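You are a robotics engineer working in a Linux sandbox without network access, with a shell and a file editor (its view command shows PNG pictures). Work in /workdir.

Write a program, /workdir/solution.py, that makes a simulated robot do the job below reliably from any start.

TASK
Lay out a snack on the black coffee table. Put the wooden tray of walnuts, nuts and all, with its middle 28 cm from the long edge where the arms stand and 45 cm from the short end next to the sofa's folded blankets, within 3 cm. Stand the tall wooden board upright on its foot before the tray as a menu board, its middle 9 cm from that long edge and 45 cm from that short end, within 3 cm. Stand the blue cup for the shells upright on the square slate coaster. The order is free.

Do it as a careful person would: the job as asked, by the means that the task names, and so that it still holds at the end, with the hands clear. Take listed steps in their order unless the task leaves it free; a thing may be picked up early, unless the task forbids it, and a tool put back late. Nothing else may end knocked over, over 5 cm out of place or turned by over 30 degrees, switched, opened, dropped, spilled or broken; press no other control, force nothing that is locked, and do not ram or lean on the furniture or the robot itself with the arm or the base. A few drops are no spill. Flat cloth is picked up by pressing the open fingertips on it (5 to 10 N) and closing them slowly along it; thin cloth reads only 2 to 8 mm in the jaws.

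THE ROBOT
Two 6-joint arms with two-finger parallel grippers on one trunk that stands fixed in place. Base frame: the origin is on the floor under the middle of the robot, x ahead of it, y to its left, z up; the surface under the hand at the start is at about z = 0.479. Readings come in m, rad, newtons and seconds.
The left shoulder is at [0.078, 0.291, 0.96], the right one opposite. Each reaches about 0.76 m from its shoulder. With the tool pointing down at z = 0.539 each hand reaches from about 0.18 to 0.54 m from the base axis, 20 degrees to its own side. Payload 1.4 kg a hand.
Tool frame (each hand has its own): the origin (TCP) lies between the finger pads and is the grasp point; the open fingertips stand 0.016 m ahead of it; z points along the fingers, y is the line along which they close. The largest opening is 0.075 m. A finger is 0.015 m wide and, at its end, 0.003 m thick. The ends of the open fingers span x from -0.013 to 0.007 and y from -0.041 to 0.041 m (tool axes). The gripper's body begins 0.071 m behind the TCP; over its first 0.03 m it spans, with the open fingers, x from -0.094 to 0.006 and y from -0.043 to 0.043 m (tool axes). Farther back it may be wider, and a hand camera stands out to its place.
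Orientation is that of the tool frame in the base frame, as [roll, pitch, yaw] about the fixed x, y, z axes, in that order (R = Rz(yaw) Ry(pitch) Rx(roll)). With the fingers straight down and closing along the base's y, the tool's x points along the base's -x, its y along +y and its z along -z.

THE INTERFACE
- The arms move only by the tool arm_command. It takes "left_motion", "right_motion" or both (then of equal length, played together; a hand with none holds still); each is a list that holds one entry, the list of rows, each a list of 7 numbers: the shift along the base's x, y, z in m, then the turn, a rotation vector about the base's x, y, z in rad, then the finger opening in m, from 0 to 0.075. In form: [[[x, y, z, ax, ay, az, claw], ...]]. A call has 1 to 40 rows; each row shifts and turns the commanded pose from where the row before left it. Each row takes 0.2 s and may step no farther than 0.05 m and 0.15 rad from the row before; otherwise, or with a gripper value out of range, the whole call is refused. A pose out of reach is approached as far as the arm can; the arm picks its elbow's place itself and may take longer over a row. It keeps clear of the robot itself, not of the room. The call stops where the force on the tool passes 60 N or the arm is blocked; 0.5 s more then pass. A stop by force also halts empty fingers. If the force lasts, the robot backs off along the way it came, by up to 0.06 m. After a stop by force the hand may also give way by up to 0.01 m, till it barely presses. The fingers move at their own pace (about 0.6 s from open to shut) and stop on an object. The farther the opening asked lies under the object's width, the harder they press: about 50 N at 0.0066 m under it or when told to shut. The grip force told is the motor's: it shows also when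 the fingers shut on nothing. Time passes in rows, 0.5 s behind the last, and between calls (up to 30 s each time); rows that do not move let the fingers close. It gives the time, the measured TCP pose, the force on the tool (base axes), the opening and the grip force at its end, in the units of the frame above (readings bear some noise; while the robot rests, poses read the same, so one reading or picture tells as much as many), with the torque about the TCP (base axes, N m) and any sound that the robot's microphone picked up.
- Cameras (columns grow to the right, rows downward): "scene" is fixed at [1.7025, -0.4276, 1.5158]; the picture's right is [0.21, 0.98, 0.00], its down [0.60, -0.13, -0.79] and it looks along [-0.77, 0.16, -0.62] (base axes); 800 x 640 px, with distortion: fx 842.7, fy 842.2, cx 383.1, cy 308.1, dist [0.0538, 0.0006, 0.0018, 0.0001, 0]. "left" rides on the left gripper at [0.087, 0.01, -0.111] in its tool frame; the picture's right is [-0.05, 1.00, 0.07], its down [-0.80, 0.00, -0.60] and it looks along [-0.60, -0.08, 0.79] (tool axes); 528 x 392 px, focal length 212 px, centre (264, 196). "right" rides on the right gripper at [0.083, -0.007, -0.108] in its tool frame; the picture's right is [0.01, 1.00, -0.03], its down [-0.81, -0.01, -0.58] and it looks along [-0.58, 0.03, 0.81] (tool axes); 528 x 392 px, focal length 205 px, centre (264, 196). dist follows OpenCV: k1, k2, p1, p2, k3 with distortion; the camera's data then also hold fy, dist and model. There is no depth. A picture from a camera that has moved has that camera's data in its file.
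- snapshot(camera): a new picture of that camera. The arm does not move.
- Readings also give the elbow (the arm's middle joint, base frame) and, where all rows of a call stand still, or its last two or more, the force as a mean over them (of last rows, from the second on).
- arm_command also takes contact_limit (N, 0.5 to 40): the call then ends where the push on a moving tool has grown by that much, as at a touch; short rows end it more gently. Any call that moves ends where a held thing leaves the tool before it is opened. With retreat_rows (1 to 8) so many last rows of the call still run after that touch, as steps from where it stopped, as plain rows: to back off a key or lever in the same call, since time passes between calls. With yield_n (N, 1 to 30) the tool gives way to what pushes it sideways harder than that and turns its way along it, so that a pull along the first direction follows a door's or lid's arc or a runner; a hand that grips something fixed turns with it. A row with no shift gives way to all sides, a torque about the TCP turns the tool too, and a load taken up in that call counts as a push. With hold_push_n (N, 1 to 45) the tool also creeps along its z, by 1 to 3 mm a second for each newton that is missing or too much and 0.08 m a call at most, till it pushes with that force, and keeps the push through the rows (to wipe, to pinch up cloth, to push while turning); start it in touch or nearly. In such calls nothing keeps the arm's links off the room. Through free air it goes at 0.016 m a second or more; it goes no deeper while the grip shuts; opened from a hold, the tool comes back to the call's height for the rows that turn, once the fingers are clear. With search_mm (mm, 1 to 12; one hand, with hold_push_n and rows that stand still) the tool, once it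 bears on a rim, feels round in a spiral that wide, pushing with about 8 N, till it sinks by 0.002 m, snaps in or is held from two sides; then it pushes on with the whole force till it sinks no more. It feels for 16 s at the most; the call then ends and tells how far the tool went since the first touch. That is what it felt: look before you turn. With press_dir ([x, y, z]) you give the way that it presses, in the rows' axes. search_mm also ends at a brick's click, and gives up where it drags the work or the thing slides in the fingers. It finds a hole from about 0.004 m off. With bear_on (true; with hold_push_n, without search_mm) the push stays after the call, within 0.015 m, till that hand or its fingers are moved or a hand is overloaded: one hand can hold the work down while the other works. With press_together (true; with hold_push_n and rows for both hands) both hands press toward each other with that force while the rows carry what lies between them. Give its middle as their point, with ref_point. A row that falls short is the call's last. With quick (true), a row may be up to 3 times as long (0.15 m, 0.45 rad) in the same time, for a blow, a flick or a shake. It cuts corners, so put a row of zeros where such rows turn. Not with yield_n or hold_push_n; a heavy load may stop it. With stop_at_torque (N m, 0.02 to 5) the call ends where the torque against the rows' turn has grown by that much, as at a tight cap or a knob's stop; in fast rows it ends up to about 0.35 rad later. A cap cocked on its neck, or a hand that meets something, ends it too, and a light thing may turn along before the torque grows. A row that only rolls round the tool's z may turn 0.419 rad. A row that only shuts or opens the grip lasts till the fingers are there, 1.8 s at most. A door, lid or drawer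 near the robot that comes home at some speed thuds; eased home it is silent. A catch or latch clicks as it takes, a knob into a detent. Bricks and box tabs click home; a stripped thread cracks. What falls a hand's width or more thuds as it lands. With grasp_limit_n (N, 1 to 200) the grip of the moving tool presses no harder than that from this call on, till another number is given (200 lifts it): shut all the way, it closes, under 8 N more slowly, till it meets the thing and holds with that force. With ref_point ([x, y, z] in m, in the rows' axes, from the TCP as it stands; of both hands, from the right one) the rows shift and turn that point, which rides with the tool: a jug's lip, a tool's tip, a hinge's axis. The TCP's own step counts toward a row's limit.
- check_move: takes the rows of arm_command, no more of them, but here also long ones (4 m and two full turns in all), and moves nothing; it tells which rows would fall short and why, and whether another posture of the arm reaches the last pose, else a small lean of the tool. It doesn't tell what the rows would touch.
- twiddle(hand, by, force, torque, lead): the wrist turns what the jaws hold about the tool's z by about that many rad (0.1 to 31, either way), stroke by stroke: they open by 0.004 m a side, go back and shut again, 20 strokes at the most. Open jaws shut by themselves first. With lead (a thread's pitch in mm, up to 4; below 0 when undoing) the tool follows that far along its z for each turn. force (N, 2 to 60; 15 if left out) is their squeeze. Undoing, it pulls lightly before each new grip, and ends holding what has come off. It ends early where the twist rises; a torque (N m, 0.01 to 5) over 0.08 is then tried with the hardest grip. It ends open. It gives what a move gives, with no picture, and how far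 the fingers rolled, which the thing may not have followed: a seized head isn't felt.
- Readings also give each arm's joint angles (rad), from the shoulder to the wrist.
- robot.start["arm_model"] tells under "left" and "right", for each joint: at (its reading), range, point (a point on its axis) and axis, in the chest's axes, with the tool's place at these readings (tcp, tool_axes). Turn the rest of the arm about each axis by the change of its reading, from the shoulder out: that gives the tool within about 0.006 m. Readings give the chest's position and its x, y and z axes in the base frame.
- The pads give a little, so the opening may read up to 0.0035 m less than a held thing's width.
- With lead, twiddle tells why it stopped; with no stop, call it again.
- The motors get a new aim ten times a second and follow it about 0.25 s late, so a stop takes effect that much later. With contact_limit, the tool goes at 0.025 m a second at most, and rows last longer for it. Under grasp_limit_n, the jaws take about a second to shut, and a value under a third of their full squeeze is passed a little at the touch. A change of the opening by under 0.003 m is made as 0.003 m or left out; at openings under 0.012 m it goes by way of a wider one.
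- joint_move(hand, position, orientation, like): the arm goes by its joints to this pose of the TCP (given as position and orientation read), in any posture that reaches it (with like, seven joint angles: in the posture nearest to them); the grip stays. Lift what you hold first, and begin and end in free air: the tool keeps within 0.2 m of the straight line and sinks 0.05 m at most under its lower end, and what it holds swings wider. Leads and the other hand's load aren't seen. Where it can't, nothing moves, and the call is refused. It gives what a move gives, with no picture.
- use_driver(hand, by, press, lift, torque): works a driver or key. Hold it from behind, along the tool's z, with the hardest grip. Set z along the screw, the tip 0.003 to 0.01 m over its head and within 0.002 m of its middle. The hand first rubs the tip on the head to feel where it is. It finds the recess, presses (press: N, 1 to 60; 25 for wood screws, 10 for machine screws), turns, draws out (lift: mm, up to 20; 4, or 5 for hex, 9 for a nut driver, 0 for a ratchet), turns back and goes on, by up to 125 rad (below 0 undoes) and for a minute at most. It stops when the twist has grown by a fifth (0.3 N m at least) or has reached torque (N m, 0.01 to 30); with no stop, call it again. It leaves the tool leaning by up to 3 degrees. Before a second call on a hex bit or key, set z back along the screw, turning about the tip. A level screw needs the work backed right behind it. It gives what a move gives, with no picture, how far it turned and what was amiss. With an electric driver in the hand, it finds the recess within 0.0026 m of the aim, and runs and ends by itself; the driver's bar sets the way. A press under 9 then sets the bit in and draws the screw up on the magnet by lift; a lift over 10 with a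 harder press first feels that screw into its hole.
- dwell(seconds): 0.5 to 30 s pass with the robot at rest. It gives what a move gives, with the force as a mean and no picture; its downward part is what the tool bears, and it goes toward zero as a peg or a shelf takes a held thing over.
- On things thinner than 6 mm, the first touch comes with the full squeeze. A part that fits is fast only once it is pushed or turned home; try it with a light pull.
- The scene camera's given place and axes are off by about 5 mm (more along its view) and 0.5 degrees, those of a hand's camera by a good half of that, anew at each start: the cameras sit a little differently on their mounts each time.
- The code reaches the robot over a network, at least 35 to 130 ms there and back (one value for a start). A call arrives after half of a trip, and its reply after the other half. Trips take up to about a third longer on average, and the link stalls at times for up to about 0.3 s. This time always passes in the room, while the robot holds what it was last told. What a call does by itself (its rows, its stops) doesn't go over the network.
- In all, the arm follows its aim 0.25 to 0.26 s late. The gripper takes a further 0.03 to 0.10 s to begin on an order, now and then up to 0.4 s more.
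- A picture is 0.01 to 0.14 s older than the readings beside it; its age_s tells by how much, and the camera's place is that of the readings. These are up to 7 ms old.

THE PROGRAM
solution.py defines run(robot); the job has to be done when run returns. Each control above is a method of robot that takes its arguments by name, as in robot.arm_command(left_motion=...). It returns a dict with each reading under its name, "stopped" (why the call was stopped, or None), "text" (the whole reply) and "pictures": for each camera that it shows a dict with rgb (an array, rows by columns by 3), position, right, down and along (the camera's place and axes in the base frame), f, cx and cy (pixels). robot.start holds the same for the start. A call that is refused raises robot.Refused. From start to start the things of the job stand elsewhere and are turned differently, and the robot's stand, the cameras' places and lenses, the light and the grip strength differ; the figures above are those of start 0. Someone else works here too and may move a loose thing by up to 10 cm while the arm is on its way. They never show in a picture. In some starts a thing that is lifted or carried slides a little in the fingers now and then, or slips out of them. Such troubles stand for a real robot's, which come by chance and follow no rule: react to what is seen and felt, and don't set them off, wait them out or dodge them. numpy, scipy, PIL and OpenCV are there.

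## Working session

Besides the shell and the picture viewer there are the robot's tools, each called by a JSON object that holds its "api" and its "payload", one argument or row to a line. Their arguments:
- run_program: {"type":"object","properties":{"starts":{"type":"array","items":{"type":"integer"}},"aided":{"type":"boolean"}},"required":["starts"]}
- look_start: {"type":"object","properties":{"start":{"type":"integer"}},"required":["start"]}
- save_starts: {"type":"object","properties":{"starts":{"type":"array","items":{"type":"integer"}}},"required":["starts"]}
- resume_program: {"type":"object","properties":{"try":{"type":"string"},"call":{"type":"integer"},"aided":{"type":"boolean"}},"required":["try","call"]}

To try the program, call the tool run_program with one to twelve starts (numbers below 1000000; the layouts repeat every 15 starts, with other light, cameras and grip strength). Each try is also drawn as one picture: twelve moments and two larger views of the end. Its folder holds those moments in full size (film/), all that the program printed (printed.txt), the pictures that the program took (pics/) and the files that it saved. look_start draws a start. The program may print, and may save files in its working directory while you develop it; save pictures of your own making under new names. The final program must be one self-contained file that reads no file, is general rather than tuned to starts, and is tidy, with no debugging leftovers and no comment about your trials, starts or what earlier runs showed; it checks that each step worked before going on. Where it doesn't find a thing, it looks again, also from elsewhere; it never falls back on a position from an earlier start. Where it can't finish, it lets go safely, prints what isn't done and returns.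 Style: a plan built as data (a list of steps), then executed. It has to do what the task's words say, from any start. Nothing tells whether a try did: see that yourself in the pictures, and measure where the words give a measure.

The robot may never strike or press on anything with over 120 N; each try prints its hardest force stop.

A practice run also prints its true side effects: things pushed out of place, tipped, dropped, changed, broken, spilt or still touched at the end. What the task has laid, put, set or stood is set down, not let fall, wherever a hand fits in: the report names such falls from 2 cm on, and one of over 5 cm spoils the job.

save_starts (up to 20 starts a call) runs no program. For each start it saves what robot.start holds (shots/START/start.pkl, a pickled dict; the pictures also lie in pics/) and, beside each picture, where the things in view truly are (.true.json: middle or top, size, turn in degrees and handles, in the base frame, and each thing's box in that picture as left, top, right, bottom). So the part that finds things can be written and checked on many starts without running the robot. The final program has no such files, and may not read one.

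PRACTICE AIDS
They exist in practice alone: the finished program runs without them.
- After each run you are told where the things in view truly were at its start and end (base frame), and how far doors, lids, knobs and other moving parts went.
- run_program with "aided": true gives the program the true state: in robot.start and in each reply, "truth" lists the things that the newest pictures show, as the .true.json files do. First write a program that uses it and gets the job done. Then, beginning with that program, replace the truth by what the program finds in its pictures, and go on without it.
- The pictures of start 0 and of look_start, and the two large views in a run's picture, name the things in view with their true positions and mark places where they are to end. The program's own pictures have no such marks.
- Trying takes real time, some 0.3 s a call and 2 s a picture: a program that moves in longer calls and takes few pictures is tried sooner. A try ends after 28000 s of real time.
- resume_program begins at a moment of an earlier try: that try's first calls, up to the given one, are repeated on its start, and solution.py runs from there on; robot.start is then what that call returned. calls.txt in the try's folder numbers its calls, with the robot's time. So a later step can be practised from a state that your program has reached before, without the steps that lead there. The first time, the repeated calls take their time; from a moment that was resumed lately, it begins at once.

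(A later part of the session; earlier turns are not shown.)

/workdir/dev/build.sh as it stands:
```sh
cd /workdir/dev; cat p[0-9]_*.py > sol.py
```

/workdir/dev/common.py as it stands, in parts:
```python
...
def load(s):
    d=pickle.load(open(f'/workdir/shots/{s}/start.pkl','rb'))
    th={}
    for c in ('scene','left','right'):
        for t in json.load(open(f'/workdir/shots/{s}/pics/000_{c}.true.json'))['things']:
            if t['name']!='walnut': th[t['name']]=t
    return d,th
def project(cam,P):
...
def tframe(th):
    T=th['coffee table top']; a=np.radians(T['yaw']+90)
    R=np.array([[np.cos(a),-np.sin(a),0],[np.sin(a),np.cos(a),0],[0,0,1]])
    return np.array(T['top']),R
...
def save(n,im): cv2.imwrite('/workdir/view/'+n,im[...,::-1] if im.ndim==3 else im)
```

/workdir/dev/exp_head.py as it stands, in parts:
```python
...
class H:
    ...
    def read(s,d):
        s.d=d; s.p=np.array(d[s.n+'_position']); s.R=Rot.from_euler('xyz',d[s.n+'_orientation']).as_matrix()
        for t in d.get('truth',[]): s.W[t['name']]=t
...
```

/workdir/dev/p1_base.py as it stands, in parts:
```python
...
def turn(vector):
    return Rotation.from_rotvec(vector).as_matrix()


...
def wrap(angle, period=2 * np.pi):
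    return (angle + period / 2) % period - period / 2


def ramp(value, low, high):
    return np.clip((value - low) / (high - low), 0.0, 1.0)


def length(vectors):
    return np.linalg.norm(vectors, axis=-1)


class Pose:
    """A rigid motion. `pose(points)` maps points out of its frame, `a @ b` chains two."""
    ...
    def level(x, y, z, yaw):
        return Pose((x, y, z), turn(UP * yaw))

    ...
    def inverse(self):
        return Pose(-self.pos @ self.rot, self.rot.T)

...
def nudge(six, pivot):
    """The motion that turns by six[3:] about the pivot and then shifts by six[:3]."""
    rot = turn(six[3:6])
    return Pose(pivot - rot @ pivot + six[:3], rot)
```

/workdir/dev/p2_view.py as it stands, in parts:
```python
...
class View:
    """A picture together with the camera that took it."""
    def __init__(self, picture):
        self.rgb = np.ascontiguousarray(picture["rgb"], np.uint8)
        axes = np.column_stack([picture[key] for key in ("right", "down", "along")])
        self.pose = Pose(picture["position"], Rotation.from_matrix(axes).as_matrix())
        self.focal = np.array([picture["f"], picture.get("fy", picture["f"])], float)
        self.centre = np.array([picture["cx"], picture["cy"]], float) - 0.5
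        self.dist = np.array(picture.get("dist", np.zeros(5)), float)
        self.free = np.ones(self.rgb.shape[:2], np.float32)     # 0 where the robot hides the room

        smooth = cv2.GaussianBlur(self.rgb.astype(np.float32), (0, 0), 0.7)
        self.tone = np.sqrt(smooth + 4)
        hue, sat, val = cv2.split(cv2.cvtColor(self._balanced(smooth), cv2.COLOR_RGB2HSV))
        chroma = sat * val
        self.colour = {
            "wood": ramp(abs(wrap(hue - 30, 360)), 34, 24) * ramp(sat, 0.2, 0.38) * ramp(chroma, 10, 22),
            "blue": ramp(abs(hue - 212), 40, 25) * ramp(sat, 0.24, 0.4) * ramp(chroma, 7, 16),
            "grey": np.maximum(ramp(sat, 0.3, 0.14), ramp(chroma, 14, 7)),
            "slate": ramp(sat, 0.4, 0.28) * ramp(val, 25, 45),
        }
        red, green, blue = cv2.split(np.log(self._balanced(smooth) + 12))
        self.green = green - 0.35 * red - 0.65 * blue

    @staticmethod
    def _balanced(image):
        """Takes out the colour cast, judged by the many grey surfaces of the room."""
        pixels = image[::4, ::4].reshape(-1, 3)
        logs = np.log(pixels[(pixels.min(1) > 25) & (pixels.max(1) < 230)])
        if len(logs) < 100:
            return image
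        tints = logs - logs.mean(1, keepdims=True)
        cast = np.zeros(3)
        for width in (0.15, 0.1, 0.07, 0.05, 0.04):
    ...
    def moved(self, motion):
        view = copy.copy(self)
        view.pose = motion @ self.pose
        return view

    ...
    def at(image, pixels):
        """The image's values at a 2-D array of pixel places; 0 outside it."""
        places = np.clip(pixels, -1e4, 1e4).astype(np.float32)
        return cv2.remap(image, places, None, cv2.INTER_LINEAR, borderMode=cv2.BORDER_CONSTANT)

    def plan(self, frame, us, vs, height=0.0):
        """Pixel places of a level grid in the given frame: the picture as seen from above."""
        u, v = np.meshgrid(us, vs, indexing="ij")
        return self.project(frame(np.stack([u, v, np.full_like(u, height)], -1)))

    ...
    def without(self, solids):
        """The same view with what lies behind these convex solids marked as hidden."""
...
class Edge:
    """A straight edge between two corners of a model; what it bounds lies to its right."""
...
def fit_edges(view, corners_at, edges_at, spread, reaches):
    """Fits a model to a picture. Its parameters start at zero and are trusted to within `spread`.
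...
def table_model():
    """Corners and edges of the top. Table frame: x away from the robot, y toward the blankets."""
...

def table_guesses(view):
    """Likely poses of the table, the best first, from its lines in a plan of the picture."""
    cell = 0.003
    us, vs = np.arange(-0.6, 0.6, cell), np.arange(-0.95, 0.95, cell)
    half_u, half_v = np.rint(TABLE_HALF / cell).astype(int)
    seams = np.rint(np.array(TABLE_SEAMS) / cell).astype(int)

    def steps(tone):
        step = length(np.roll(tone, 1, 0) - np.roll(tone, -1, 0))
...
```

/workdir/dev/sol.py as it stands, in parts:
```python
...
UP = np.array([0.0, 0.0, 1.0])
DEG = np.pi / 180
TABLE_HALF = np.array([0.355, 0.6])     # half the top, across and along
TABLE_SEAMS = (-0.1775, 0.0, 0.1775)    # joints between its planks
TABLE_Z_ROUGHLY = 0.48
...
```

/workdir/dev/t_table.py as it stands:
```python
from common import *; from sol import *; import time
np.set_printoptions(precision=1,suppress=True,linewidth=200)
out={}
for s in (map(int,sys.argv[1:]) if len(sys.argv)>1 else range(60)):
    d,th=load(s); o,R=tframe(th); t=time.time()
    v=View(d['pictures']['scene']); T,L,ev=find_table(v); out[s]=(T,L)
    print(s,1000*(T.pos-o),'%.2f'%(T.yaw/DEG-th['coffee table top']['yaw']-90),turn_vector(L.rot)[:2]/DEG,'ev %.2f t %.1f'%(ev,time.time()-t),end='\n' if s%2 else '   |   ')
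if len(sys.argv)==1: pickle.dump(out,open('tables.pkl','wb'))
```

```bash
cd /workdir/dev; python3 - <<'E'
s=open('common.py').read()
s=s.replace("    th={}\n","    th={} if s<15 else load(s%15)[1]\n")
open('common.py','w').write(s)
E
python3 t_table.py | tail -19
cat > t_avg.py <<'E'
from common import *; from sol import *
TT=pickle.load(open('tables.pkl','rb')); ims=[]; bad=[]
for s,(T,L) in TT.items():
    d,th=load(s); o,R=tframe(th)
    v=View(d['pictures']['scene']).moved(L)
    im=v.at(v.rgb,v.plan(T,np.arange(-.45,.45,.001),np.arange(-.7,.7,.001)))
    if length(T.pos-o)<0.04: ims.append(im)
    else: bad.append(s)
M=np.median(np.array(ims),0).astype(np.uint8); print(bad)
g=M.mean(2)
pu=g[:,250:1200].mean(1); 
for c in (95,272,450,628,805): print(c-450,np.round(pu[c-8:c+9]).astype(int))
pv=g[380:700].mean(0)
for c in (100,1300): print(c-700,np.round(pv[c-8:c+9]).astype(int))
save('a.png',(255*(M/255.)**.7).astype(np.uint8))
E
python3 t_avg.py
```

```text
22 [ -3.7 -10.3  -6.9] 1.15 [ 0.1 -1.1] ev 0.33 t 0.4   |   23 [ 0.  -7.  -1.4] 0.50 [-0.3  0.3] ev 0.49 t 0.4
24 [-2.2 -7.  -8.5] -0.08 [-0.3  0.3] ev 0.48 t 0.4   |   25 [ 7.2 -8.3  2.6] 0.29 [-0.5 -0. ] ev 0.51 t 0.4
26 [  6.8 -11.8   2.3] 0.17 [-0.7 -0.2] ev 0.53 t 0.4   |   27 [-0.1 -1.9 -1.9] -0.01 [-0.1 -0.1] ev 0.44 t 0.4
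28 [  1.2  -8.5 -12. ] -0.86 [-0.4 -0.3] ev 0.51 t 0.4   |   29 [-1.  -7.1  2.6] 0.35 [-0.   0.1] ev 0.45 t 0.4
30 [-0.2 -4.9  2. ] 0.57 [-0.  -0.4] ev 0.48 t 0.4   |   31 [-7.8 -8.4 -3.7] 0.29 [0.  0.2] ev 0.51 t 0.4
32 [  2.  -13.1  -9. ] 0.57 [-0.2 -0.1] ev 0.51 t 0.4   |   33 [  -3.8 -118.8   -5.4] -0.43 [-0.3 -0.1] ev 0.36 t 0.4
34 [-5.8  0.4 11.5] -0.37 [0.4 0.2] ev 0.46 t 0.4   |   35 [-1.1 -8.9 -4.6] 0.32 [ 0.  -0.3] ev 0.51 t 0.4
36 [  6.2 -70.4  -2.6] -0.38 [-0.1  0.2] ev 0.37 t 0.4   |   37 [-0.4 -3.5 -1.8] 0.47 [-0.3  0.3] ev 0.40 t 0.4
38 [-8.9 -5.4 -2.7] 1.12 [-0.1  0.2] ev 0.42 t 0.4   |   39 [-2.5  0.  -3.9] 0.09 [-0.2 -0.1] ev 0.44 t 0.4
40 [ 2.  -1.3 12.5] 0.36 [-0.3  0.5] ev 0.44 t 0.4   |   41 [ 6.1 -5.9  1. ] 0.30 [-0.6  0.3] ev 0.43 t 0.4
42 [ 2.4  7.2 -2. ] -0.45 [ 0.2 -0.1] ev 0.39 t 0.4   |   43 [-7.9  6.  -0.2] -0.23 [0.5 0.1] ev 0.40 t 0.4
44 [ -5.1 -84.   -2.1] 0.73 [-0.3 -0.6] ev 0.35 t 0.4   |   45 [-1.5  2.1 -5.9] 0.37 [-0.4 -0.3] ev 0.44 t 0.4
46 [ -2.8 -13.   -1.9] 0.74 [0.3 0.2] ev 0.37 t 0.4   |   47 [ 6.5 -1.5  1.4] 0.38 [-0.1  0.2] ev 0.44 t 0.4
48 [-3.7 -9.3 -1.8] -0.15 [ 0.2 -0.4] ev 0.40 t 0.4   |   49 [ -5.9 -12.6  -1.7] -0.12 [0.2 0.3] ev 0.44 t 0.4
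50 [ -8.   -2.9 -10.7] 0.64 [-0.2  0.2] ev 0.46 t 0.4   |   51 [ -2.2 -13.   -5.6] 0.28 [ 0.4 -0.1] ev 0.52 t 0.4
52 [-6.2 -3.7 -4.7] 0.63 [-0.1  0.3] ev 0.35 t 0.4   |   53 [ 1.5 -3.6 -3.3] 0.29 [-0.1  0.2] ev 0.52 t 0.4
54 [ -4.  -10.9  -3.5] 0.59 [-0.1  0.2] ev 0.38 t 0.4   |   55 [ 2.1 -6.8  5.8] 0.37 [-0.2 -0.2] ev 0.48 t 0.4
56 [ 5.1 -9.   6.1] 0.04 [-0.4  0.1] ev 0.39 t 0.4   |   57 [-4.6  2.6 13.6] 0.22 [0.3 0.3] ev 0.35 t 0.4
58 [-0.8  9.2 -1.2] -0.98 [-0.2 -0.5] ev 0.50 t 0.4   |   59 [3.5 0.8 5.2] 0.08 [ 0.  -0.4] ev 0.47 t 0.4
[3, 15, 33, 36, 44]
-355 [70 69 69 69 69 70 72 74 77 80 83 85 87 88 88 88 88]
-178 [80 81 80 80 78 75 72 70 69 71 75 79 80 80 80 79 79]
0 [85 87 89 91 92 91 87 83 81 85 91 96 97 96 95 95 95]
178 [108 108 109 110 112 111 107 101  98 102 108 112 112 111 111 111 111]
355 [82 82 82 83 84 88 84 72 55 43 39 41 42 42 42 42 42]
-600 [133 134 134 134 134 134 134 126 107  81  70  74  79  82  82  83  83]
600 [43 43 43 43 43 44 46 50 57 64 69 72 72 72 72 72 72]
```

View /workdir/view/a.png

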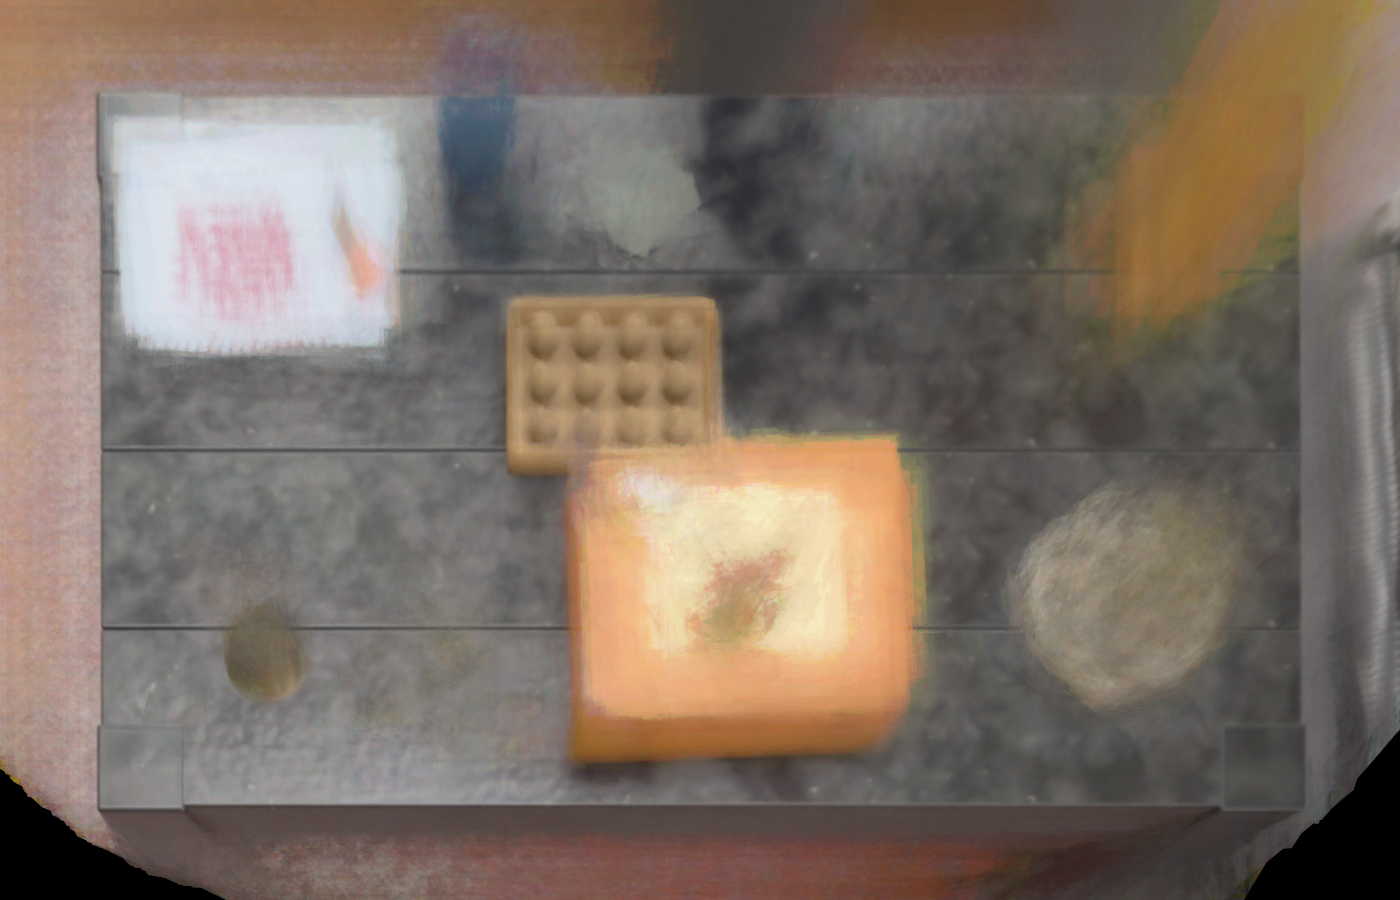

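```bash
cd /workdir/dev; cat > t2.py <<'E'
from common import *; from sol import *
np.set_printoptions(precision=0,suppress=True,linewidth=200)
ims=[]
for s in (3,15,33,36,44,22):
    d,th=load(s); o,R=tframe(th); v=View(d['pictures']['scene'])
    print(s,[ (1000*(g.pos-o)[:2],round(g.yaw/DEG-th['coffee table top']['yaw']-90)) for g in table_guesses(v)])
    pl=v.plan(Pose(o,R),np.arange(-.5,.6,.0034),np.arange(-.9,.9,.0034))
    ims.append(np.vstack([v.at(v.rgb,pl),np.dstack([v.at(v.colour['grey'],pl)*255]*3).astype(np.uint8)]))
save('a.png',np.vstack([np.hstack(ims[:3]),np.hstack(ims[3:])]))
E
python3 t2.py
```

```text
3 [(array([215., 382.]), -1), (array([180., -22.]), -1), (array([ 166., -189.]), -1), (array([227., 380.]), -2), (array([185., -25.]), -2), (array([207., 186.]), -2)]
15 [(array([  6., -60.]), 0), (array([6., 3.]), 0), (array([  6., 198.]), 0), (array([  8., -69.]), -1), (array([9., 3.]), -1), (array([ 12., 192.]), -1)]
33 [(array([ -5., -69.]), 0), (array([  -9., -114.]), 0), (array([ 27., 398.]), 0), (array([-10., -72.]), 1), (array([ -12., -111.]), 1), (array([ 15., 398.]), 1)]
36 [(array([10.,  2.]), 0), (array([ 12., -67.]), 0), (array([ 11., -31.]), 0), (array([10.,  2.]), -1), (array([ 10., -67.]), -1), (array([ 10., -40.]), -1)]
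44 [(array([ -32., -187.]), 1), (array([-30., -76.]), 1), (array([-23., 335.]), 1), (array([ -32., -187.]), 2), (array([-32., -76.]), 2), (array([-32., 335.]), 2)]
22 [(array([-14., 342.]), 1), (array([ -23., -162.]), 1), (array([-20., -12.]), 1), (array([-182.,  349.]), 0), (array([-199., -148.]), 0), (array([-194.,   -8.]), 0)]
```

View /workdir/view/a.png

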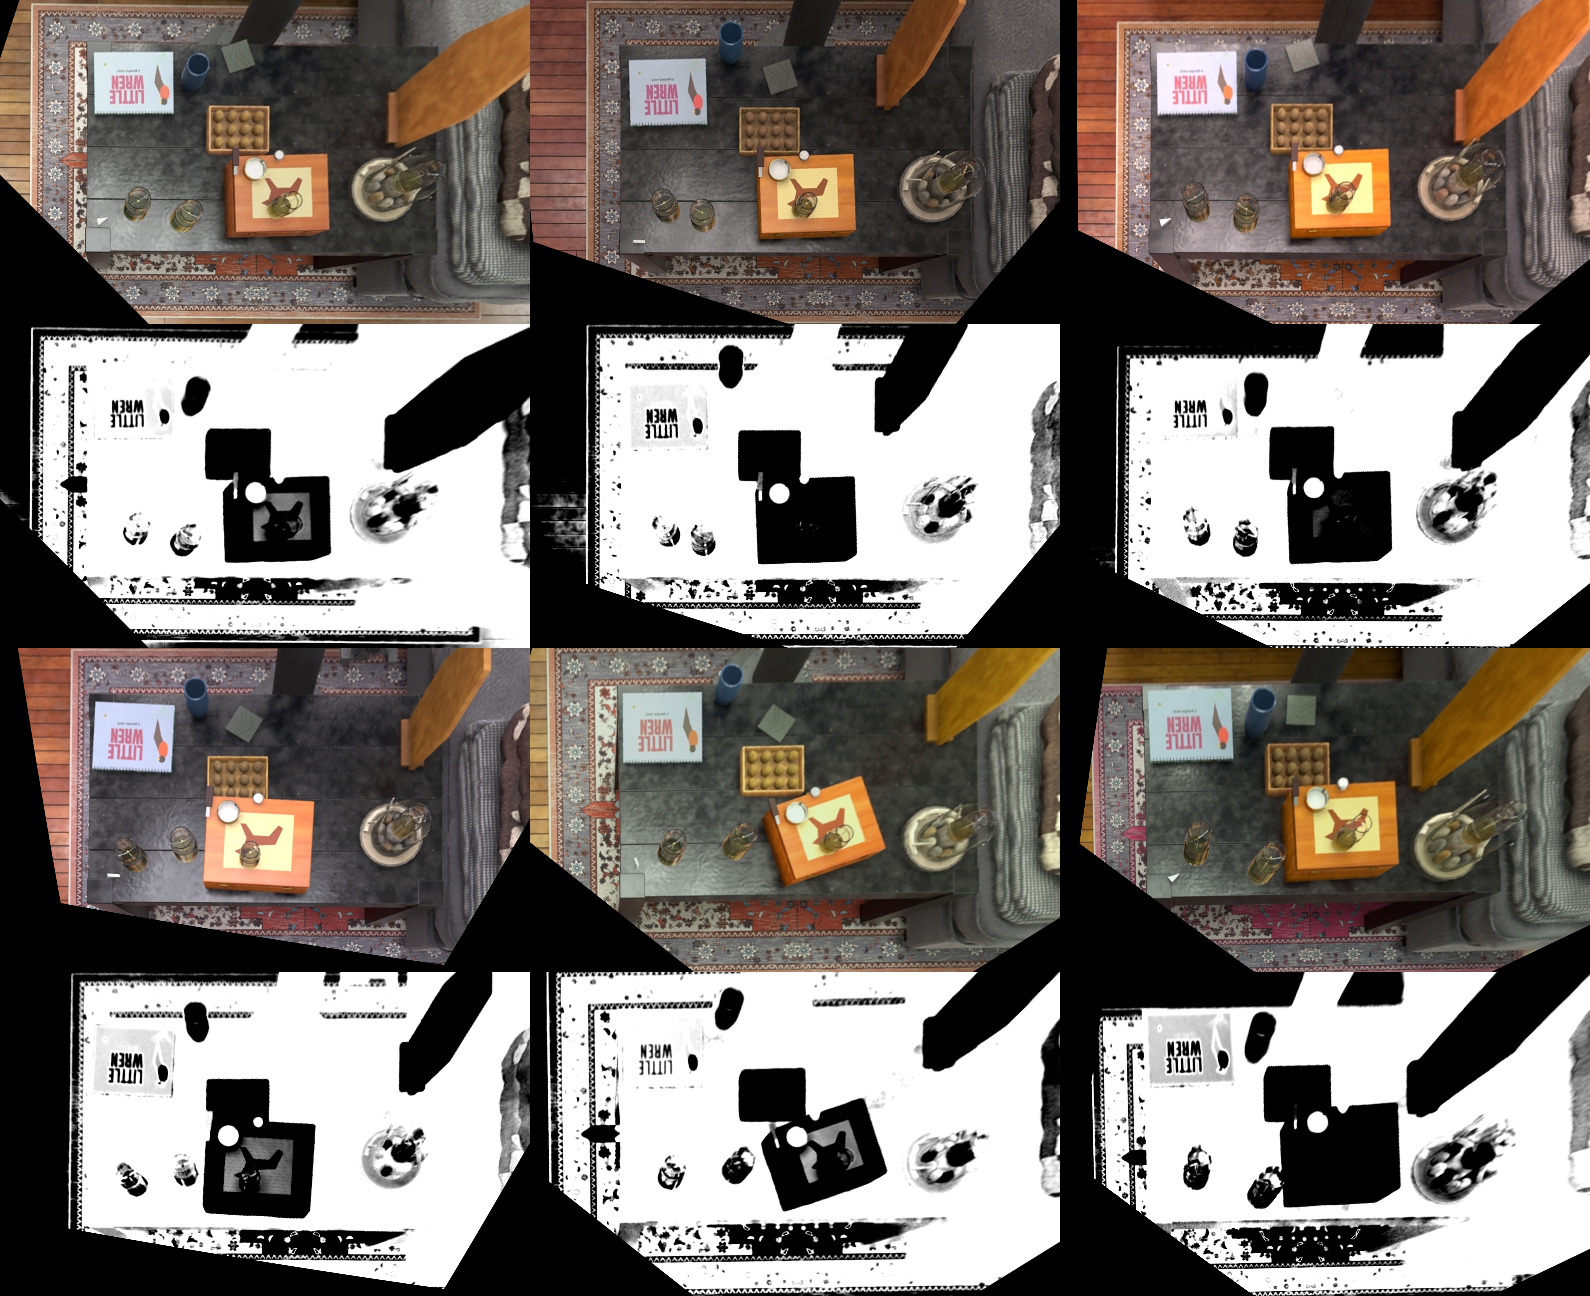

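```bash
cd /workdir/dev; python3 - <<'E'
s=open('p2_view.py').read()
a=s.index('        smooth = cv2.GaussianBlur'); b=s.index('    @staticmethod\n    def _balanced')
s=s[:a]+'''        smooth = cv2.GaussianBlur(self.rgb.astype(np.float32), (0, 0), 0.7)
        self.tone = np.sqrt(smooth + 4)
        balanced = self._balanced(smooth)
        hue, sat, val = cv2.split(cv2.cvtColor(balanced, cv2.COLOR_RGB2HSV))
        chroma = sat * val
        red, green, blue = cv2.split(np.log(balanced + 12))
        self.green = green - 0.35 * red - 0.65 * blue
        slope = length(np.concatenate(np.gradient(self.tone, axis=(0, 1)), 2))
        pattern = cv2.medianBlur(np.clip(100 * slope, 0, 255).astype(np.uint8), 9).astype(np.float32)
        grey = np.maximum(ramp(sat, 0.3, 0.14), ramp(chroma, 14, 7))
        self.colour = {
            "wood": ramp(abs(wrap(hue - 30, 360)), 34, 24) * ramp(sat, 0.2, 0.38) * ramp(chroma, 10, 22),
            "blue": ramp(abs(hue - 212), 40, 25) * ramp(sat, 0.24, 0.4) * ramp(chroma, 7, 16),
            "slate": ramp(sat, 0.4, 0.28) * ramp(val, 25, 45),
            "grey": grey,
            "plain": grey * ramp(pattern, 42, 22),
        }

'''+s[b:]
a=s.index('def table_guesses')
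s=s[:a]+'''def table_middles(view, frame, axis):
    """Where along one axis of the frame the table's middle may lie: (score, offset), best first."""
    cell = 0.003
    offsets = np.arange(-TABLE_HALF[axis] - 0.3, TABLE_HALF[axis] + 0.3, cell)
    breadth = np.arange(-0.9, 0.9, 0.02) * TABLE_HALF[1 - axis]
    places = view.plan(frame, breadth, offsets).swapaxes(0, 1) if axis else view.plan(frame, offsets, breadth)
    tone = cv2.blur(view.at(view.tone, places), (7, 1))
    plain = view.at(view.colour["plain"], places)

    step = length(np.roll(tone, 1, 0) - np.roll(tone, -1, 0))
    step = ndimage.maximum_filter1d(step / (step + 1.0), 4, axis=0)
    band = ndimage.uniform_filter1d(plain, 13, axis=0, mode="nearest")
    before, after = np.roll(band, 9, 0), np.roll(band, -9, 0)
    half = round(TABLE_HALF[axis] / cell)
    middles = np.arange(half + 15, len(offsets) - half - 15)
    score = ((step * after + 0.3 * (after - before)).mean(1)[middles - half]
             + (step * before + 0.3 * (before - after)).mean(1)[middles + half])
    if axis == 0:
        light = tone.mean(2)
        dip = np.maximum(np.minimum(np.roll(light, 2, 0), np.roll(light, -2, 0)) - light, 0)
        dip = (ndimage.maximum_filter1d(dip / (dip + 0.25), 4, axis=0) * before * after).mean(1)
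        score += 2 * sum(dip[middles + round(seam / cell)] for seam in TABLE_SEAMS)
    peaks = np.flatnonzero(score == ndimage.maximum_filter1d(score, 9))
    return sorted(zip(score[peaks], offsets[middles[peaks]]), reverse=True)


def fit_table(view, guess, with_ends):
    """The table's pose, the view with its camera set level with the table, and the evidence."""
    corners, edges = table_model()
    if not with_ends:
        edges = [edge for edge in edges if corners[edge.a, 0] == corners[edge.b, 0]]

    def poses(x):
        table = Pose.level(*(guess.pos[:2] + x[:2]), TABLE_Z_ROUGHLY + x[2], guess.yaw + x[3])
        return table, nudge(np.array([0, 0, 0, x[4], x[5], 0]), view.pose.pos)

    def corners_at(x):
        table, levelling = poses(x)
        return (levelling.inverse() @ table)(corners)

    x, evidence, _ = fit_edges(view, corners_at, lambda x: edges,
                               [0.05, 0.05, 0.01, 0.05, 0.008, 0.008], (7, 4, 2, 2))
    table, levelling = poses(x)
    return table, view.moved(levelling), evidence


def find_table(view):
    """The table's pose and the levelled view, or None. The long lines come first, then the ends."""
    guesses = []
    for yaw in np.arange(-16, 17) * DEG:
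        frame = Pose.level(0.62, -0.1, TABLE_Z_ROUGHLY, yaw)
        guesses += [(score, frame @ Pose((u, 0, 0))) for score, u in table_middles(view, frame, 0)[:2]]
    results = []
    for _, guess in sorted(guesses, key=lambda pair: -pair[0])[:3]:
        strip, levelled, _ = fit_table(view, guess, with_ends=False)
        for _, v in table_middles(levelled, strip, 1)[:2]:
            table, levelled, evidence = fit_table(view, strip @ Pose((0, v, 0)), with_ends=True)
            scores = [max([score for score, offset in table_middles(levelled, table, axis)
                           if abs(offset) < 0.01], default=0) for axis in (0, 1)]
            results.append((sum(scores) + 3 * evidence, table, levelled))
    find_table.dbg = results #DBG
    score, table, levelled = max(results, key=lambda result: result[0])
    return (table, levelled) if score > 1.5 else None


'''
open('p2_view.py','w').write(s)
E
cat > t_table.py <<'E'
from common import *; from sol import *; import time
np.set_printoptions(precision=0,suppress=True,linewidth=200)
out={}; import os
for s in (map(int,sys.argv[1:]) if len(sys.argv)>1 else sorted(map(int,os.listdir('../shots')))):
    d,th=load(s); o,R=tframe(th); t=time.time()
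    v=View(d['pictures']['scene']); T,L=find_table(v); out[s]=(T,L.pose@v.pose.inverse())
    r=find_table.dbg; best=max(x[0] for x in r); other=max([x[0] for x in r if length(x[1].pos-T.pos)>.012],default=0)
    print(s,1000*(T.pos-o),'%.1f'%(T.yaw/DEG-th['coffee table top']['yaw']-90),'%.2f %.2f'%(best,other),end='\n' if s%3==2 else ' | ')
print(time.time()-t)
if len(sys.argv)==1: pickle.dump(out,open('tables.pkl','wb'))
E
sh build.sh; python3 t_table.py
```

```text
0 [-4.  5. -6.] 0.0 3.97 3.30 | 1 [-5.  2.  4.] -0.4 4.28 3.18 | 2 [-7. -3. -3.] 0.9 3.87 2.77
3 [-3. -4. -6.] -0.4 3.66 2.18 | 4 [-5. -9. -1.] -0.0 3.81 2.72 | 5 [-7. -5.  8.] 0.3 5.09 4.41
6 [ 1. -8. -2.] -0.4 4.04 2.42 | 7 [16. -7. -1.] -0.1 4.13 2.58 | 8 [-7. -8.  5.] 0.5 3.63 2.70
9 [  9. -13.  -3.] 0.1 5.86 5.11 | 10 [-18.  13.   2.] 0.6 4.41 3.67 | 11 [-2. -9.  1.] 0.4 4.07 3.23
12 [ -1. -13.   2.] -0.1 3.98 3.31 | 13 [-10.   6.   7.] -0.3 4.82 4.47 | 14 [ 4. -4. -3.] -0.1 3.99 2.42
15 [-0.  2.  3.] -0.2 3.95 3.36 | 16 [ -2.  -7. -14.] 0.2 4.25 3.52 | 17 [-2.  1. -2.] 0.7 3.74 3.08
18 [  7.  -2. -11.] -0.3 4.25 2.79 | 19 [ 3. -7.  5.] -0.8 3.87 3.39 | 20 [  6. -16.  16.] 0.0 3.22 2.92
21 [-9. -8. -3.] 0.4 3.91 3.48 | 22 [-15. -10.  -2.] 1.2 3.47 2.00 | 23 [ 0. -7. -1.] 0.5 4.94 3.86
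24 [-2. -6. -8.] -0.1 4.16 2.59 | 25 [ 7. -8.  3.] 0.3 4.38 0.00 | 26 [  7. -11.   2.] 0.2 4.74 3.52
27 [-0. -2. -2.] -0.0 3.74 2.54 | 28 [  1.  -7. -11.] -0.8 4.18 3.88 | 29 [ 0. -9.  0.] 0.3 4.75 3.26
30 [ 0. -5.  3.] 0.6 4.29 3.48 | 31 [ -8. -10.  -5.] 0.2 5.19 3.71 | 32 [  2. -13.  -9.] 0.6 4.57 3.84
33 [ 1. -3.  5.] -0.4 3.57 2.37 | 34 [-5. -0. 11.] -0.4 4.38 3.23 | 35 [-1. -9. -4.] 0.3 4.30 3.16
36 [ 1. -5.  4.] -0.4 4.47 4.07 | 37 [-0. -4. -2.] 0.5 3.77 2.35 | 38 [-9. -5. -3.] 1.1 4.74 3.85
39 [-3.  0. -4.] 0.1 3.90 2.32 | 40 [ 3.  1. 12.] 0.3 4.65 4.31 | 41 [ 6. -5.  1.] 0.3 4.48 3.22
42 [ 2.  7. -2.] -0.5 4.26 3.36 | 43 [-8.  6. -1.] -0.2 3.73 2.58 | 44 [  6. -14.   3.] 0.8 1.81 0.99
45 [-1.  2. -6.] 0.4 3.92 3.22 | 46 [ -2. -14.  -3.] 0.7 4.05 1.96 | 47 [ 7. -2.  1.] 0.4 3.86 2.99
48 [ -4. -10.  -2.] -0.2 4.03 2.62 | 49 [ -6. -13.  -2.] -0.1 4.23 3.40 | 50 [ -8.  -2. -10.] 0.7 3.85 2.86
51 [ -2. -14.  -5.] 0.3 4.42 3.69 | 52 [-6. -4. -5.] 0.6 3.57 2.04 | 53 [ 2. -4. -3.] 0.3 4.83 3.60
54 [ -4. -11.  -4.] 0.6 3.61 1.88 | 55 [ 2. -6.  6.] 0.4 3.95 3.45 | 56 [ 6. -7.  6.] 0.1 4.16 3.26
57 [-1.  2. 11.] 0.1 3.86 3.23 | 58 [-1. 10. -1.] -1.0 4.22 3.76 | 59 [ 2. -4.  6.] -0.1 4.95 3.06
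0.45611071586608887
```

```bash
cd /workdir/dev; cat > t3.py <<'E'
from common import *; from sol import *
TT=pickle.load(open('tables.pkl','rb')); ims=[]
for s in range(60):
    d,th=load(s); T,L=TT[s]; v=View(d['pictures']['scene']).moved(L)
    pl=v.plan(Pose(th['slate coaster']['centre'],T.rot),np.arange(-.1,.1,.0025),np.arange(-.1,.1,.0025))
    g=np.clip(100+1000*v.at(v.green,pl),0,255)
    ims.append(np.hstack([v.at(v.rgb,pl),np.dstack([g]*3).astype(np.uint8)]))
save('a.png',np.vstack([np.hstack(ims[i:i+10]) for i in range(0,60,10)]))
E
python3 t3.py
```

```text
(no output)
```

View /workdir/view/a.png

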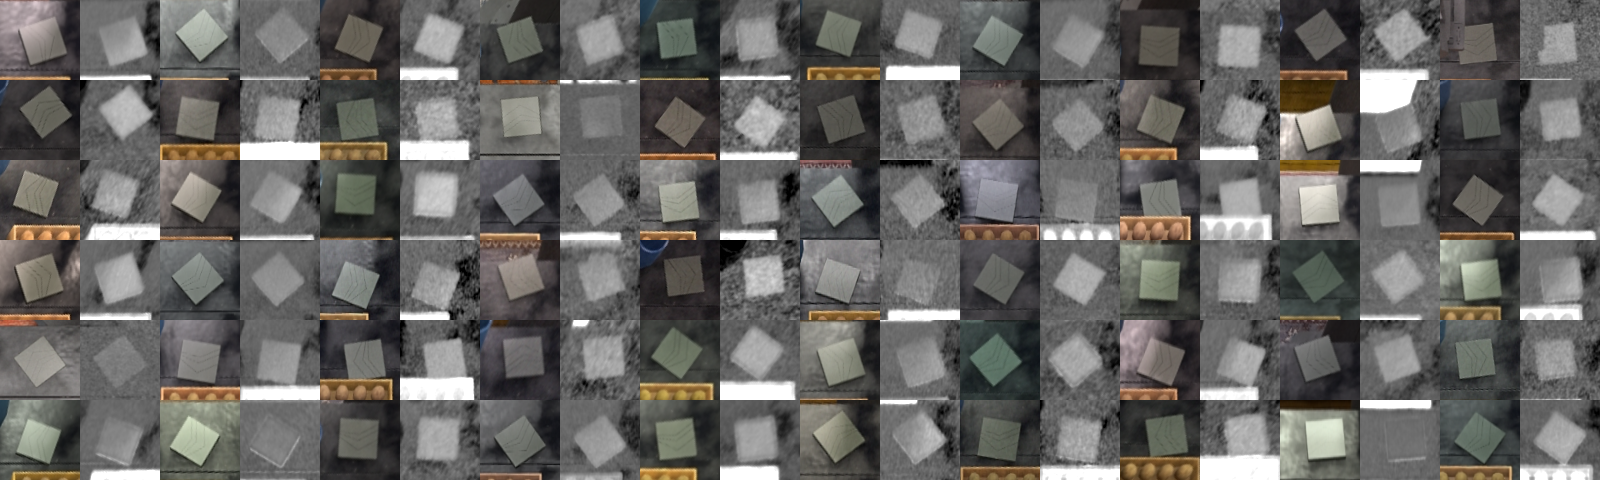

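```bash
cd /workdir/dev; cat > p3_things.py <<'E'
# ---------------------------------------------------------------- the things

@dataclass(frozen=True)
class Kind:
    colour: str
    size: tuple         # usual extent along the thing's x, y, z
    stretch: tuple      # how far its size may differ: as a whole, then along x, y, z
    period: float       # the turn after which it looks the same; 0 for a round thing


KINDS = {
    "tray": Kind("wood", (0.15, 0.2, 0.03), (0.004, 0, 0, 0), np.pi),
    "board": Kind("wood", (0.08, 0.222, 0.358), (0, 0.05, 0.05, 0.05), np.pi),
    "cup": Kind("blue", (0.077, 0.077, 0.087), (0.03, 0, 0, 0), 0),
    "coaster": Kind("slate", (0.094, 0.094, 0.006), (0.03, 0, 0, 0), np.pi / 2),
}
CUP_PROFILE = ((0.31, 0.0), (0.5, 0.38), (0.46, 1.0))       # (radius, height) as shares of its size
BOARD_PROFILE = ((0.43, 0.0), (0.5, 0.55), (0.28, 1.0))     # (half width, height) likewise
BOARD_HALF_THICKNESS = 0.125
BOARD_FOOT = (0.5, 0.375, 0.034)
TRAY_WALL = 0.006
CUP_WALL = 0.005


def block(half_x, half_y, low, high):
    return np.array([(x, y, z) for z in (low, high)
                     for x, y in ((-half_x, -half_y), (-half_x, half_y), (half_x, half_y), (half_x, -half_y))])


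def ring(radius, height, count=20):
    angles = np.arange(count) * 2 * np.pi / count
    return np.column_stack([radius * np.cos(angles), radius * np.sin(angles), np.full(count, height)])


SOLIDS = {      # convex parts of each thing at unit size
    "tray": [block(0.5, 0.5, 0, 1)],
    "coaster": [block(0.5, 0.5, 0, 1)],
    "cup": [np.vstack([ring(radius, height) for radius, height in CUP_PROFILE])],
    "board": [np.vstack([block(BOARD_HALF_THICKNESS, half, z, z)[:4] for half, z in BOARD_PROFILE]),
              block(*BOARD_FOOT[:2], 0, BOARD_FOOT[2])],
}


@dataclass
class Thing:
    """A thing of the job. Its pose is that of the middle of its underside."""
    name: str
    pose: Pose
    size: np.ndarray
    evidence: float = 0.0

    @property
    def kind(self):
        return KINDS[self.name]

    def solids(self):
        return [self.pose(solid * self.size) for solid in SOLIDS[self.name]]

    def at(self, pose):
        return replace(self, pose=pose)

    def varied(self, x):
        """Shifted by x[:3], turned by x[3:6] about its top and stretched by x[6:10]."""
        top = self.pose(UP * self.size[2])
        return replace(self, pose=nudge(x, top) @ self.pose, size=self.size * (1 + x[6] + x[7:10]))

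    def edges(self, view, first=0):
        """The edges of its outline in the view; its corners are numbered from `first` on."""
        pixels = [view.project(solid).astype(np.float32) for solid in self.solids()]
        hulls = [cv2.convexHull(points) for points in pixels]
        edges = []
        for points, own in zip(pixels, hulls):
            order = cv2.convexHull(points, returnPoints=False).ravel()
            for a, b in zip(order, np.roll(order, -1)):
                probes = points[a] + np.array([[0.25], [0.75]]) * (points[b] - points[a])
                if not any(cv2.pointPolygonTest(hull, tuple(probe), True) > 0.5
                           for hull in hulls if hull is not own for probe in probes):
                    edges.append(Edge(first + a, first + b, self.kind.colour))
            first += len(points)
        return edges


def border_probes(name):
    """Pairs of points just inside and just outside a thing's edges, in its own frame."""
    size, pairs = np.array(KINDS[name].size), []

    def add(point, outward, inset=0.007, outset=0.014):
        pairs.append((point - inset * np.array(outward), point + outset * np.array(outward)))

    def add_rectangle(corners, count, outset):
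        for a, b in zip(corners, np.roll(corners, -1, 0)):
            for share in (np.arange(count) + 0.5) / count:
                add(a + share * (b - a), np.cross(UP, b - a) / length(b - a), outset=outset)

    if name == "cup":
        for outward in ring(1, 0, 12):
            for radius, height in CUP_PROFILE:
                add((radius * outward + UP * height) * size, outward)
    elif name == "board":
        add_rectangle(SOLIDS[name][1][4:] * size, 3, 0.018)
        for z in (0.15, 0.35, 0.55, 0.75, 0.92):
            half = np.interp(z, *np.array(BOARD_PROFILE).T[::-1]) * size[1]
            for side, face in itertools.product((-1, 1), repeat=2):
                add(np.array([0, side * (half - 0.015), z * size[2]]), (0.8 * face, side, 0), 0, 0.035)
        for y in (-0.03, 0, 0.03):
            add(np.array([0, y, 0.92 * size[2]]), UP, 0, 0.08)
    else:
        add_rectangle(block(0.5, 0.5, 0.7, 0.7)[:4] * size, 6, 0.007 + size[2] / 2)
    return np.array(pairs)


def thing_guesses(view, table, name, count=6):
    """The poses on the table at which the picture looks most like the thing."""
    kind, cell, pad = KINDS[name], 0.005, 32
    us, vs = (np.arange(-half - pad * cell, half + pad * cell, cell) for half in TABLE_HALF - 0.02)
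    probes = border_probes(name)
    layers = np.dstack([view.colour[kind.colour], view.free,
                        14 * view.green + 0.35 * view.tone.mean(2), view.colour["grey"]])
    plans = {z: cv2.split(view.at(layers, view.plan(table, us, vs, z))) for z in np.unique(probes[..., 2])}

    def beside(point, yaw):
        i, j = pad + np.rint((turn(UP * yaw) @ point)[:2] / cell).astype(int)
        return [layer[i:i + len(us) - 2 * pad, j:j + len(vs) - 2 * pad] for layer in plans[point[2]]]

    yaws = np.arange(0, max(kind.period, 0.01), 7.5 * DEG)
    scores = []
    for yaw in yaws:
        contrast = filled = 0
        for inner, outer in probes:
            (inside, free_in, tint_in, _), (outside, free_out, tint_out, grey) = beside(inner, yaw), beside(outer, yaw)
            step = np.clip(tint_in - tint_out, -0.6, 0.6) * grey / 0.6 if name == "coaster" else 1 - outside
            contrast = contrast + inside * step * free_in * free_out
            filled = filled + inside * free_in + 0.8 * (1 - free_in)
        scores.append(contrast / len(probes) * (filled / len(probes)) ** 3)
    best, best_yaw = np.max(scores, 0), yaws[np.argmax(scores, 0)]
    peaks = np.argwhere((best == ndimage.maximum_filter(best, 7)) & (best > max(0.05, 0.5 * best.max())))
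    peaks = sorted(peaks, key=lambda peak: -best[tuple(peak)])[:count]
    return [Thing(name, table @ Pose.level(us[i + pad], vs[j + pad], 0, best_yaw[i, j]), np.array(kind.size),
                  best[i, j]) for i, j in peaks]


def fit_thing(view, thing, shift=(0.02, 0.02, 0), lean=0.0, yaw=0.15, resize=False, reaches=(7, 4, 2, 2)):
    """The thing with its outline fitted to the picture, and the evidence for it."""
    kind = thing.kind
    spread = [*shift, lean, lean, yaw * bool(kind.period), *np.multiply(kind.stretch, resize)]
    x, evidence, samples = fit_edges(view, lambda x: np.vstack(thing.varied(x).solids()),
                                     lambda x: thing.varied(x).edges(view), spread, reaches)
    thing = thing.varied(x)
    return replace(thing, evidence=evidence * min(1, samples / 15) * colour_share(view, thing))


def colour_share(view, thing):
    """How much of what is in sight within the thing's outline has its colour."""
    inside = view.free - view.without(thing.solids()).free
    return float((inside * view.colour[thing.kind.colour]).sum() / (inside.sum() + 20))


def find_thing(view, table, name):
    """Searches the whole table for a thing that stands on it; None if the picture shows none."""
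    fits = [(guess.evidence, fit_thing(view, guess, resize=True)) for guess in thing_guesses(view, table, name)]
    find_thing.dbg = fits #DBG
    if not fits:
        return None
    contrast, thing = max(fits, key=lambda fit: fit[0] + 2 * fit[1].evidence)
    return thing if contrast > 0.1 and thing.evidence > 0.15 else None


E
cat > t_things.py <<'E'
from common import *; from sol import *; import time
np.set_printoptions(precision=1,suppress=True,linewidth=200)
TT=pickle.load(open('tables.pkl','rb'))
N={'tray':'nut tray','board':'bread board on its foot','cup':'stoneware cup','coaster':'slate coaster'}
def truth_thing(n,t):
    sz=t['size']; sz=np.array([sz[1],sz[0],sz[2]]) if n!='cup' else np.array([sz[0],sz[0],sz[2]])
    return Thing(n,Pose.level(*t['centre'][:2],t['foot_top_z'][0],(t['yaw']+90)*DEG),sz)
if __name__=='__main__':
  E={n:[] for n in N}
  for s,(T,L) in TT.items():
    d,th=load(s); o,R=tframe(th); v=View(d['pictures']['scene']).moved(L); TT0=Pose(o,R)@Pose((0,-0.005,0))
    for n in N:
        t0=time.time(); t=find_thing(v,T,n); g=truth_thing(n,th[N[n]])
        if t is None: print(s,n,'none'); continue
        a=T.inverse()@t.pose; b=TT0.inverse()@g.pose
        f=find_thing.dbg; c=[x[0] for x in f if x[1] is t][0]; oth=max([(x[0]+2*x[1].evidence) for x in f if length(x[1].pose.pos-t.pose.pos)>.015],default=0)
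        e=np.r_[1000*(a.pos-b.pos)[:2],wrap(a.yaw-b.yaw,t.kind.period)/DEG if t.kind.period else 0,1000*(t.size-g.size),100*c,100*t.evidence,100*(c+2*t.evidence-oth),1000*(time.time()-t0)]
        E[n].append(e)
        if length(e[:2])>7 or abs(e[2])>3 or abs(e[5])>10 or e[8]<20: print(s,n,e)
  for n in N: e=np.array(E[n]); print(n,'med',np.median(e,0),'\n   sd',e.std(0),'\n   min',e.min(0))
E
sh build.sh; python3 t_things.py
```

```text
1 board [  8.6  -8.8  -0.3  -5.9  -0.9  -1.1  62.8  54.3 124.2 123.5]
3 cup [  6.1  -4.5   0.    0.5   0.5   1.4  55.1  36.3 127.8  43.1]
4 board [ -7.7   3.6  -2.1   2.1   1.   -4.5  80.7  60.6  32.9 143.1]
4 cup [  5.   -6.5   0.    3.1   3.1   3.1  46.7  45.9 138.5  42.4]
6 tray [  0.9  -2.9  -0.2  -0.   -0.   -0.   49.8  46.3  19.4 125.6]
6 board [ -9.6   0.8  -1.3   1.8   0.2  -4.3  82.3  60.8 203.9 110.3]
6 cup [  7.1  -6.8   0.    0.2   0.2   0.1  56.1  49.3 154.8  41.1]
7 cup [ -7.5  -1.2   0.   -1.3  -1.3  -1.2  70.3  41.7 153.8  40.8]
9 cup none
13 tray [  3.2 -10.2   0.1  -0.2  -0.3  -0.   99.8  53.7  79.5 117.9]
13 board [ -0.6  -9.5  -0.3  -0.   -2.   -3.1  74.5  60.8  82.  175. ]
13 cup [ 3.  -6.4  0.  -0.9 -0.9 -0.9 25.8 31.2 88.2 37.2]
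13 coaster [  1.4  -9.2   0.5  -3.4  -3.4  -0.1 100.   64.6  52.9  89.1]
16 board [  6.9  -2.5   0.2  -6.7  -0.    2.6  71.8  60.5 113.1 130.9]
19 board [ -8.    4.   -0.6   3.3   0.5  -6.5  78.6  60.8 127.9 126.7]
19 cup [  7.2  -4.2   0.    2.1   2.1   2.   56.2  39.1 134.5  40.5]
20 tray [  2.5 -12.1  -0.3  -0.1  -0.1  -0.   73.5  39.5  48.  114.4]
20 board [  9.2 -26.2  -0.3  -1.9  -7.1 -14.6  78.7  63.4 205.5 108.2]
20 cup [  3.7 -11.2   0.    2.2   2.2   2.1  50.7  49.6 150.   37.8]
20 coaster [ -5.   -9.8  -1.8   1.2   1.2  -0.1 100.   51.6  74.9  94.8]
21 tray [  0.   -2.8   0.   -0.1  -0.1  -0.   46.2  35.5   9.8 121.3]
21 board [-10.3  -0.2  -2.    1.6   1.6  -4.3  73.4  59.1 191.7 105.6]
21 cup [  7.1  -7.2   0.    0.5   0.5   0.4  56.8  52.7 162.2  37.8]
28 board [ -8.6   0.6  -1.2   2.6   5.7  -4.3  61.1  51.6  90.8 148.2]
30 board [ -8.4   3.7   0.    5.5  -6.7  -5.7  42.6  47.   34.4 179.1]
33 cup [  5.5  -4.7   0.    0.3   0.3   1.2  57.7  38.9 135.5  42.1]
35 coaster [ -9.5  -2.9  -0.4   2.3   2.3  -0.   92.   46.   42.9 103.7]
36 board [ -8.6  -0.   -0.8   1.7   0.2  -5.8  72.4  60.1 101.1 172.6]
36 cup [  4.5  -6.3   0.    0.1   0.1   0.   68.   49.2 166.4  43.5]
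39 tray [ -1.1  -2.9   0.5  -0.1  -0.1  -0.   52.7  33.4   6.8 133. ]
40 board [ 356.4 -317.8   10.6   -4.2  -14.4  -14.5   41.7   19.8    3.1  198.4]
43 board [ -7.5   1.   -1.9   3.1   0.4  -3.6  79.3  59.8  39.5 148.7]
43 cup [  6.6  -5.5   0.   -1.2  -1.2  -1.2  60.7  49.5 159.7  42.1]
44 tray [-22.5   0.2  -0.2   0.    0.    0.   95.8  67.7  97.6 118.5]
44 board [-17.1   3.9  -1.9  -4.5   0.3  -2.   78.5  61.9  95.9 138.7]
44 cup [-19.    0.    0.    0.    0.    0.9  64.3  42.9 150.1  43.2]
44 coaster [-24.4   2.    0.2  -0.1  -0.1  -0.1 100.   66.4  71.  100.9]
49 cup [  7.5  -5.2   0.    2.    2.    1.9  56.1  44.9 145.8  48.3]
50 coaster [ -7.3   0.3  -0.8   1.1   1.1  -0.1  99.5  54.8  60.9 111.5]
51 board [ -9.   -0.8  -1.1   0.3   6.   -5.1  64.9  53.5  69.2 188.4]
51 cup [  6.   -4.2   0.    0.5   0.5   0.4  64.1  55.7 175.6  48.1]
53 tray [290.4  44.6   2.4   0.    0.    0.   52.7  31.7  12.9 138.2]
58 board [ -4.7  -5.7  -0.8   3.5  -0.5  -2.7  58.9  57.8  32.2 163.7]
58 coaster [ -5.2  -7.   -0.5  -3.4  -3.4  -0.1 100.   63.7  70.2 108.6]
tray med [ -0.9  -2.3  -0.1  -0.1  -0.1  -0.   84.4  52.4  67.6 126.1] 
   sd [37.5  6.4  0.4  0.1  0.1  0.  15.9  8.8 31.8 10.4] 
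   min [-22.5 -12.1  -0.4  -0.3  -0.3  -0.1  46.2  31.7   6.8  80.6]
board med [ -1.8   0.6  -0.2   0.   -3.3  -2.8  71.6  60.1 103.  149.7] 
   sd [46.1 40.9  1.7  3.1  4.1  2.8 10.6  6.7 58.6 30.5] 
   min [ -17.1 -317.8   -2.2   -6.7  -14.4  -14.6   41.7   19.8    3.1  105.6]
cup med [  2.9  -2.8   0.   -0.2  -0.2   0.2  60.7  49.4 159.3  42.6] 
   sd [ 4.   2.3  0.   1.3  1.3  1.4  9.3  6.5 19.4  2.9] 
   min [-19.  -11.2   0.   -2.5  -2.5  -2.5  25.8  30.1  87.1  37.2]
coaster med [ -3.5  -1.8  -0.1  -2.   -2.   -0.1 100.   65.1  72.6  99.9] 
   sd [ 3.3  2.3  0.7  1.6  1.6  0.1  6.7  6.1 46.7  6.5] 
   min [-24.4  -9.8  -2.6  -5.6  -5.6  -0.2  70.2  46.   21.7  86. ]
```

```bash
cd /workdir/dev; cat > draw.py <<'E'
from common import *; from sol import *
def overlay(v,T,things,box=None,sc=2,col=(0,255,0),im=None):
    if im is None: im=cv2.resize((v.rgb*(0.6+0.4*v.free[...,None])).astype(np.uint8),None,fx=sc,fy=sc,interpolation=cv2.INTER_CUBIC)
    def line(a,b,c,n=40):
        P=a+np.linspace(0,1,n)[:,None]*(b-a); ok=((P-v.pose.pos)@v.pose.rot[:,2])>0.01
        p=((v.project(P[ok])+.5)*sc-.5)
        if n>2:
            for q in p: 
                if abs(q).max()<5000: cv2.circle(im,tuple(np.round(q).astype(int)),1,c,-1)
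        elif len(p)==2: cv2.polylines(im,[np.round(np.clip(p,-5000,5000)*16).astype(np.int32)],False,c,1,cv2.LINE_AA,4)
    if T is not None:
        C,E=table_model(); C=T(C)
        for e in E: line(C[e.a],C[e.b],(255,255,0),60)
    for t in things:
        if t is None: continue
        C=np.vstack(t.solids())
        for e in t.edges(v): line(C[e.a],C[e.b],col,2)
    if box is not None:
        c=((v.project(box[0]))*sc).astype(int); im=cv2.getRectSubPix(im,box[1],(float(c[0]),float(c[1])))
    return im
E
cat > t4.py <<'E'
from draw import *
ims=[]
for s in map(int,sys.argv[1:]):
    d,th=load(s); T,v=find_table(View(d['pictures']['scene']))
    ims.append(overlay(v,T,[find_thing(v,T,n) for n in KINDS],(T((-.1,0.1,0.05)),(800,520)),1.5))
save('a.png',np.vstack([np.hstack(ims[i:i+2]) for i in range(0,len(ims),2)]))
E
python3 t4.py 20 44 40 13
```

```text
(no output)
```

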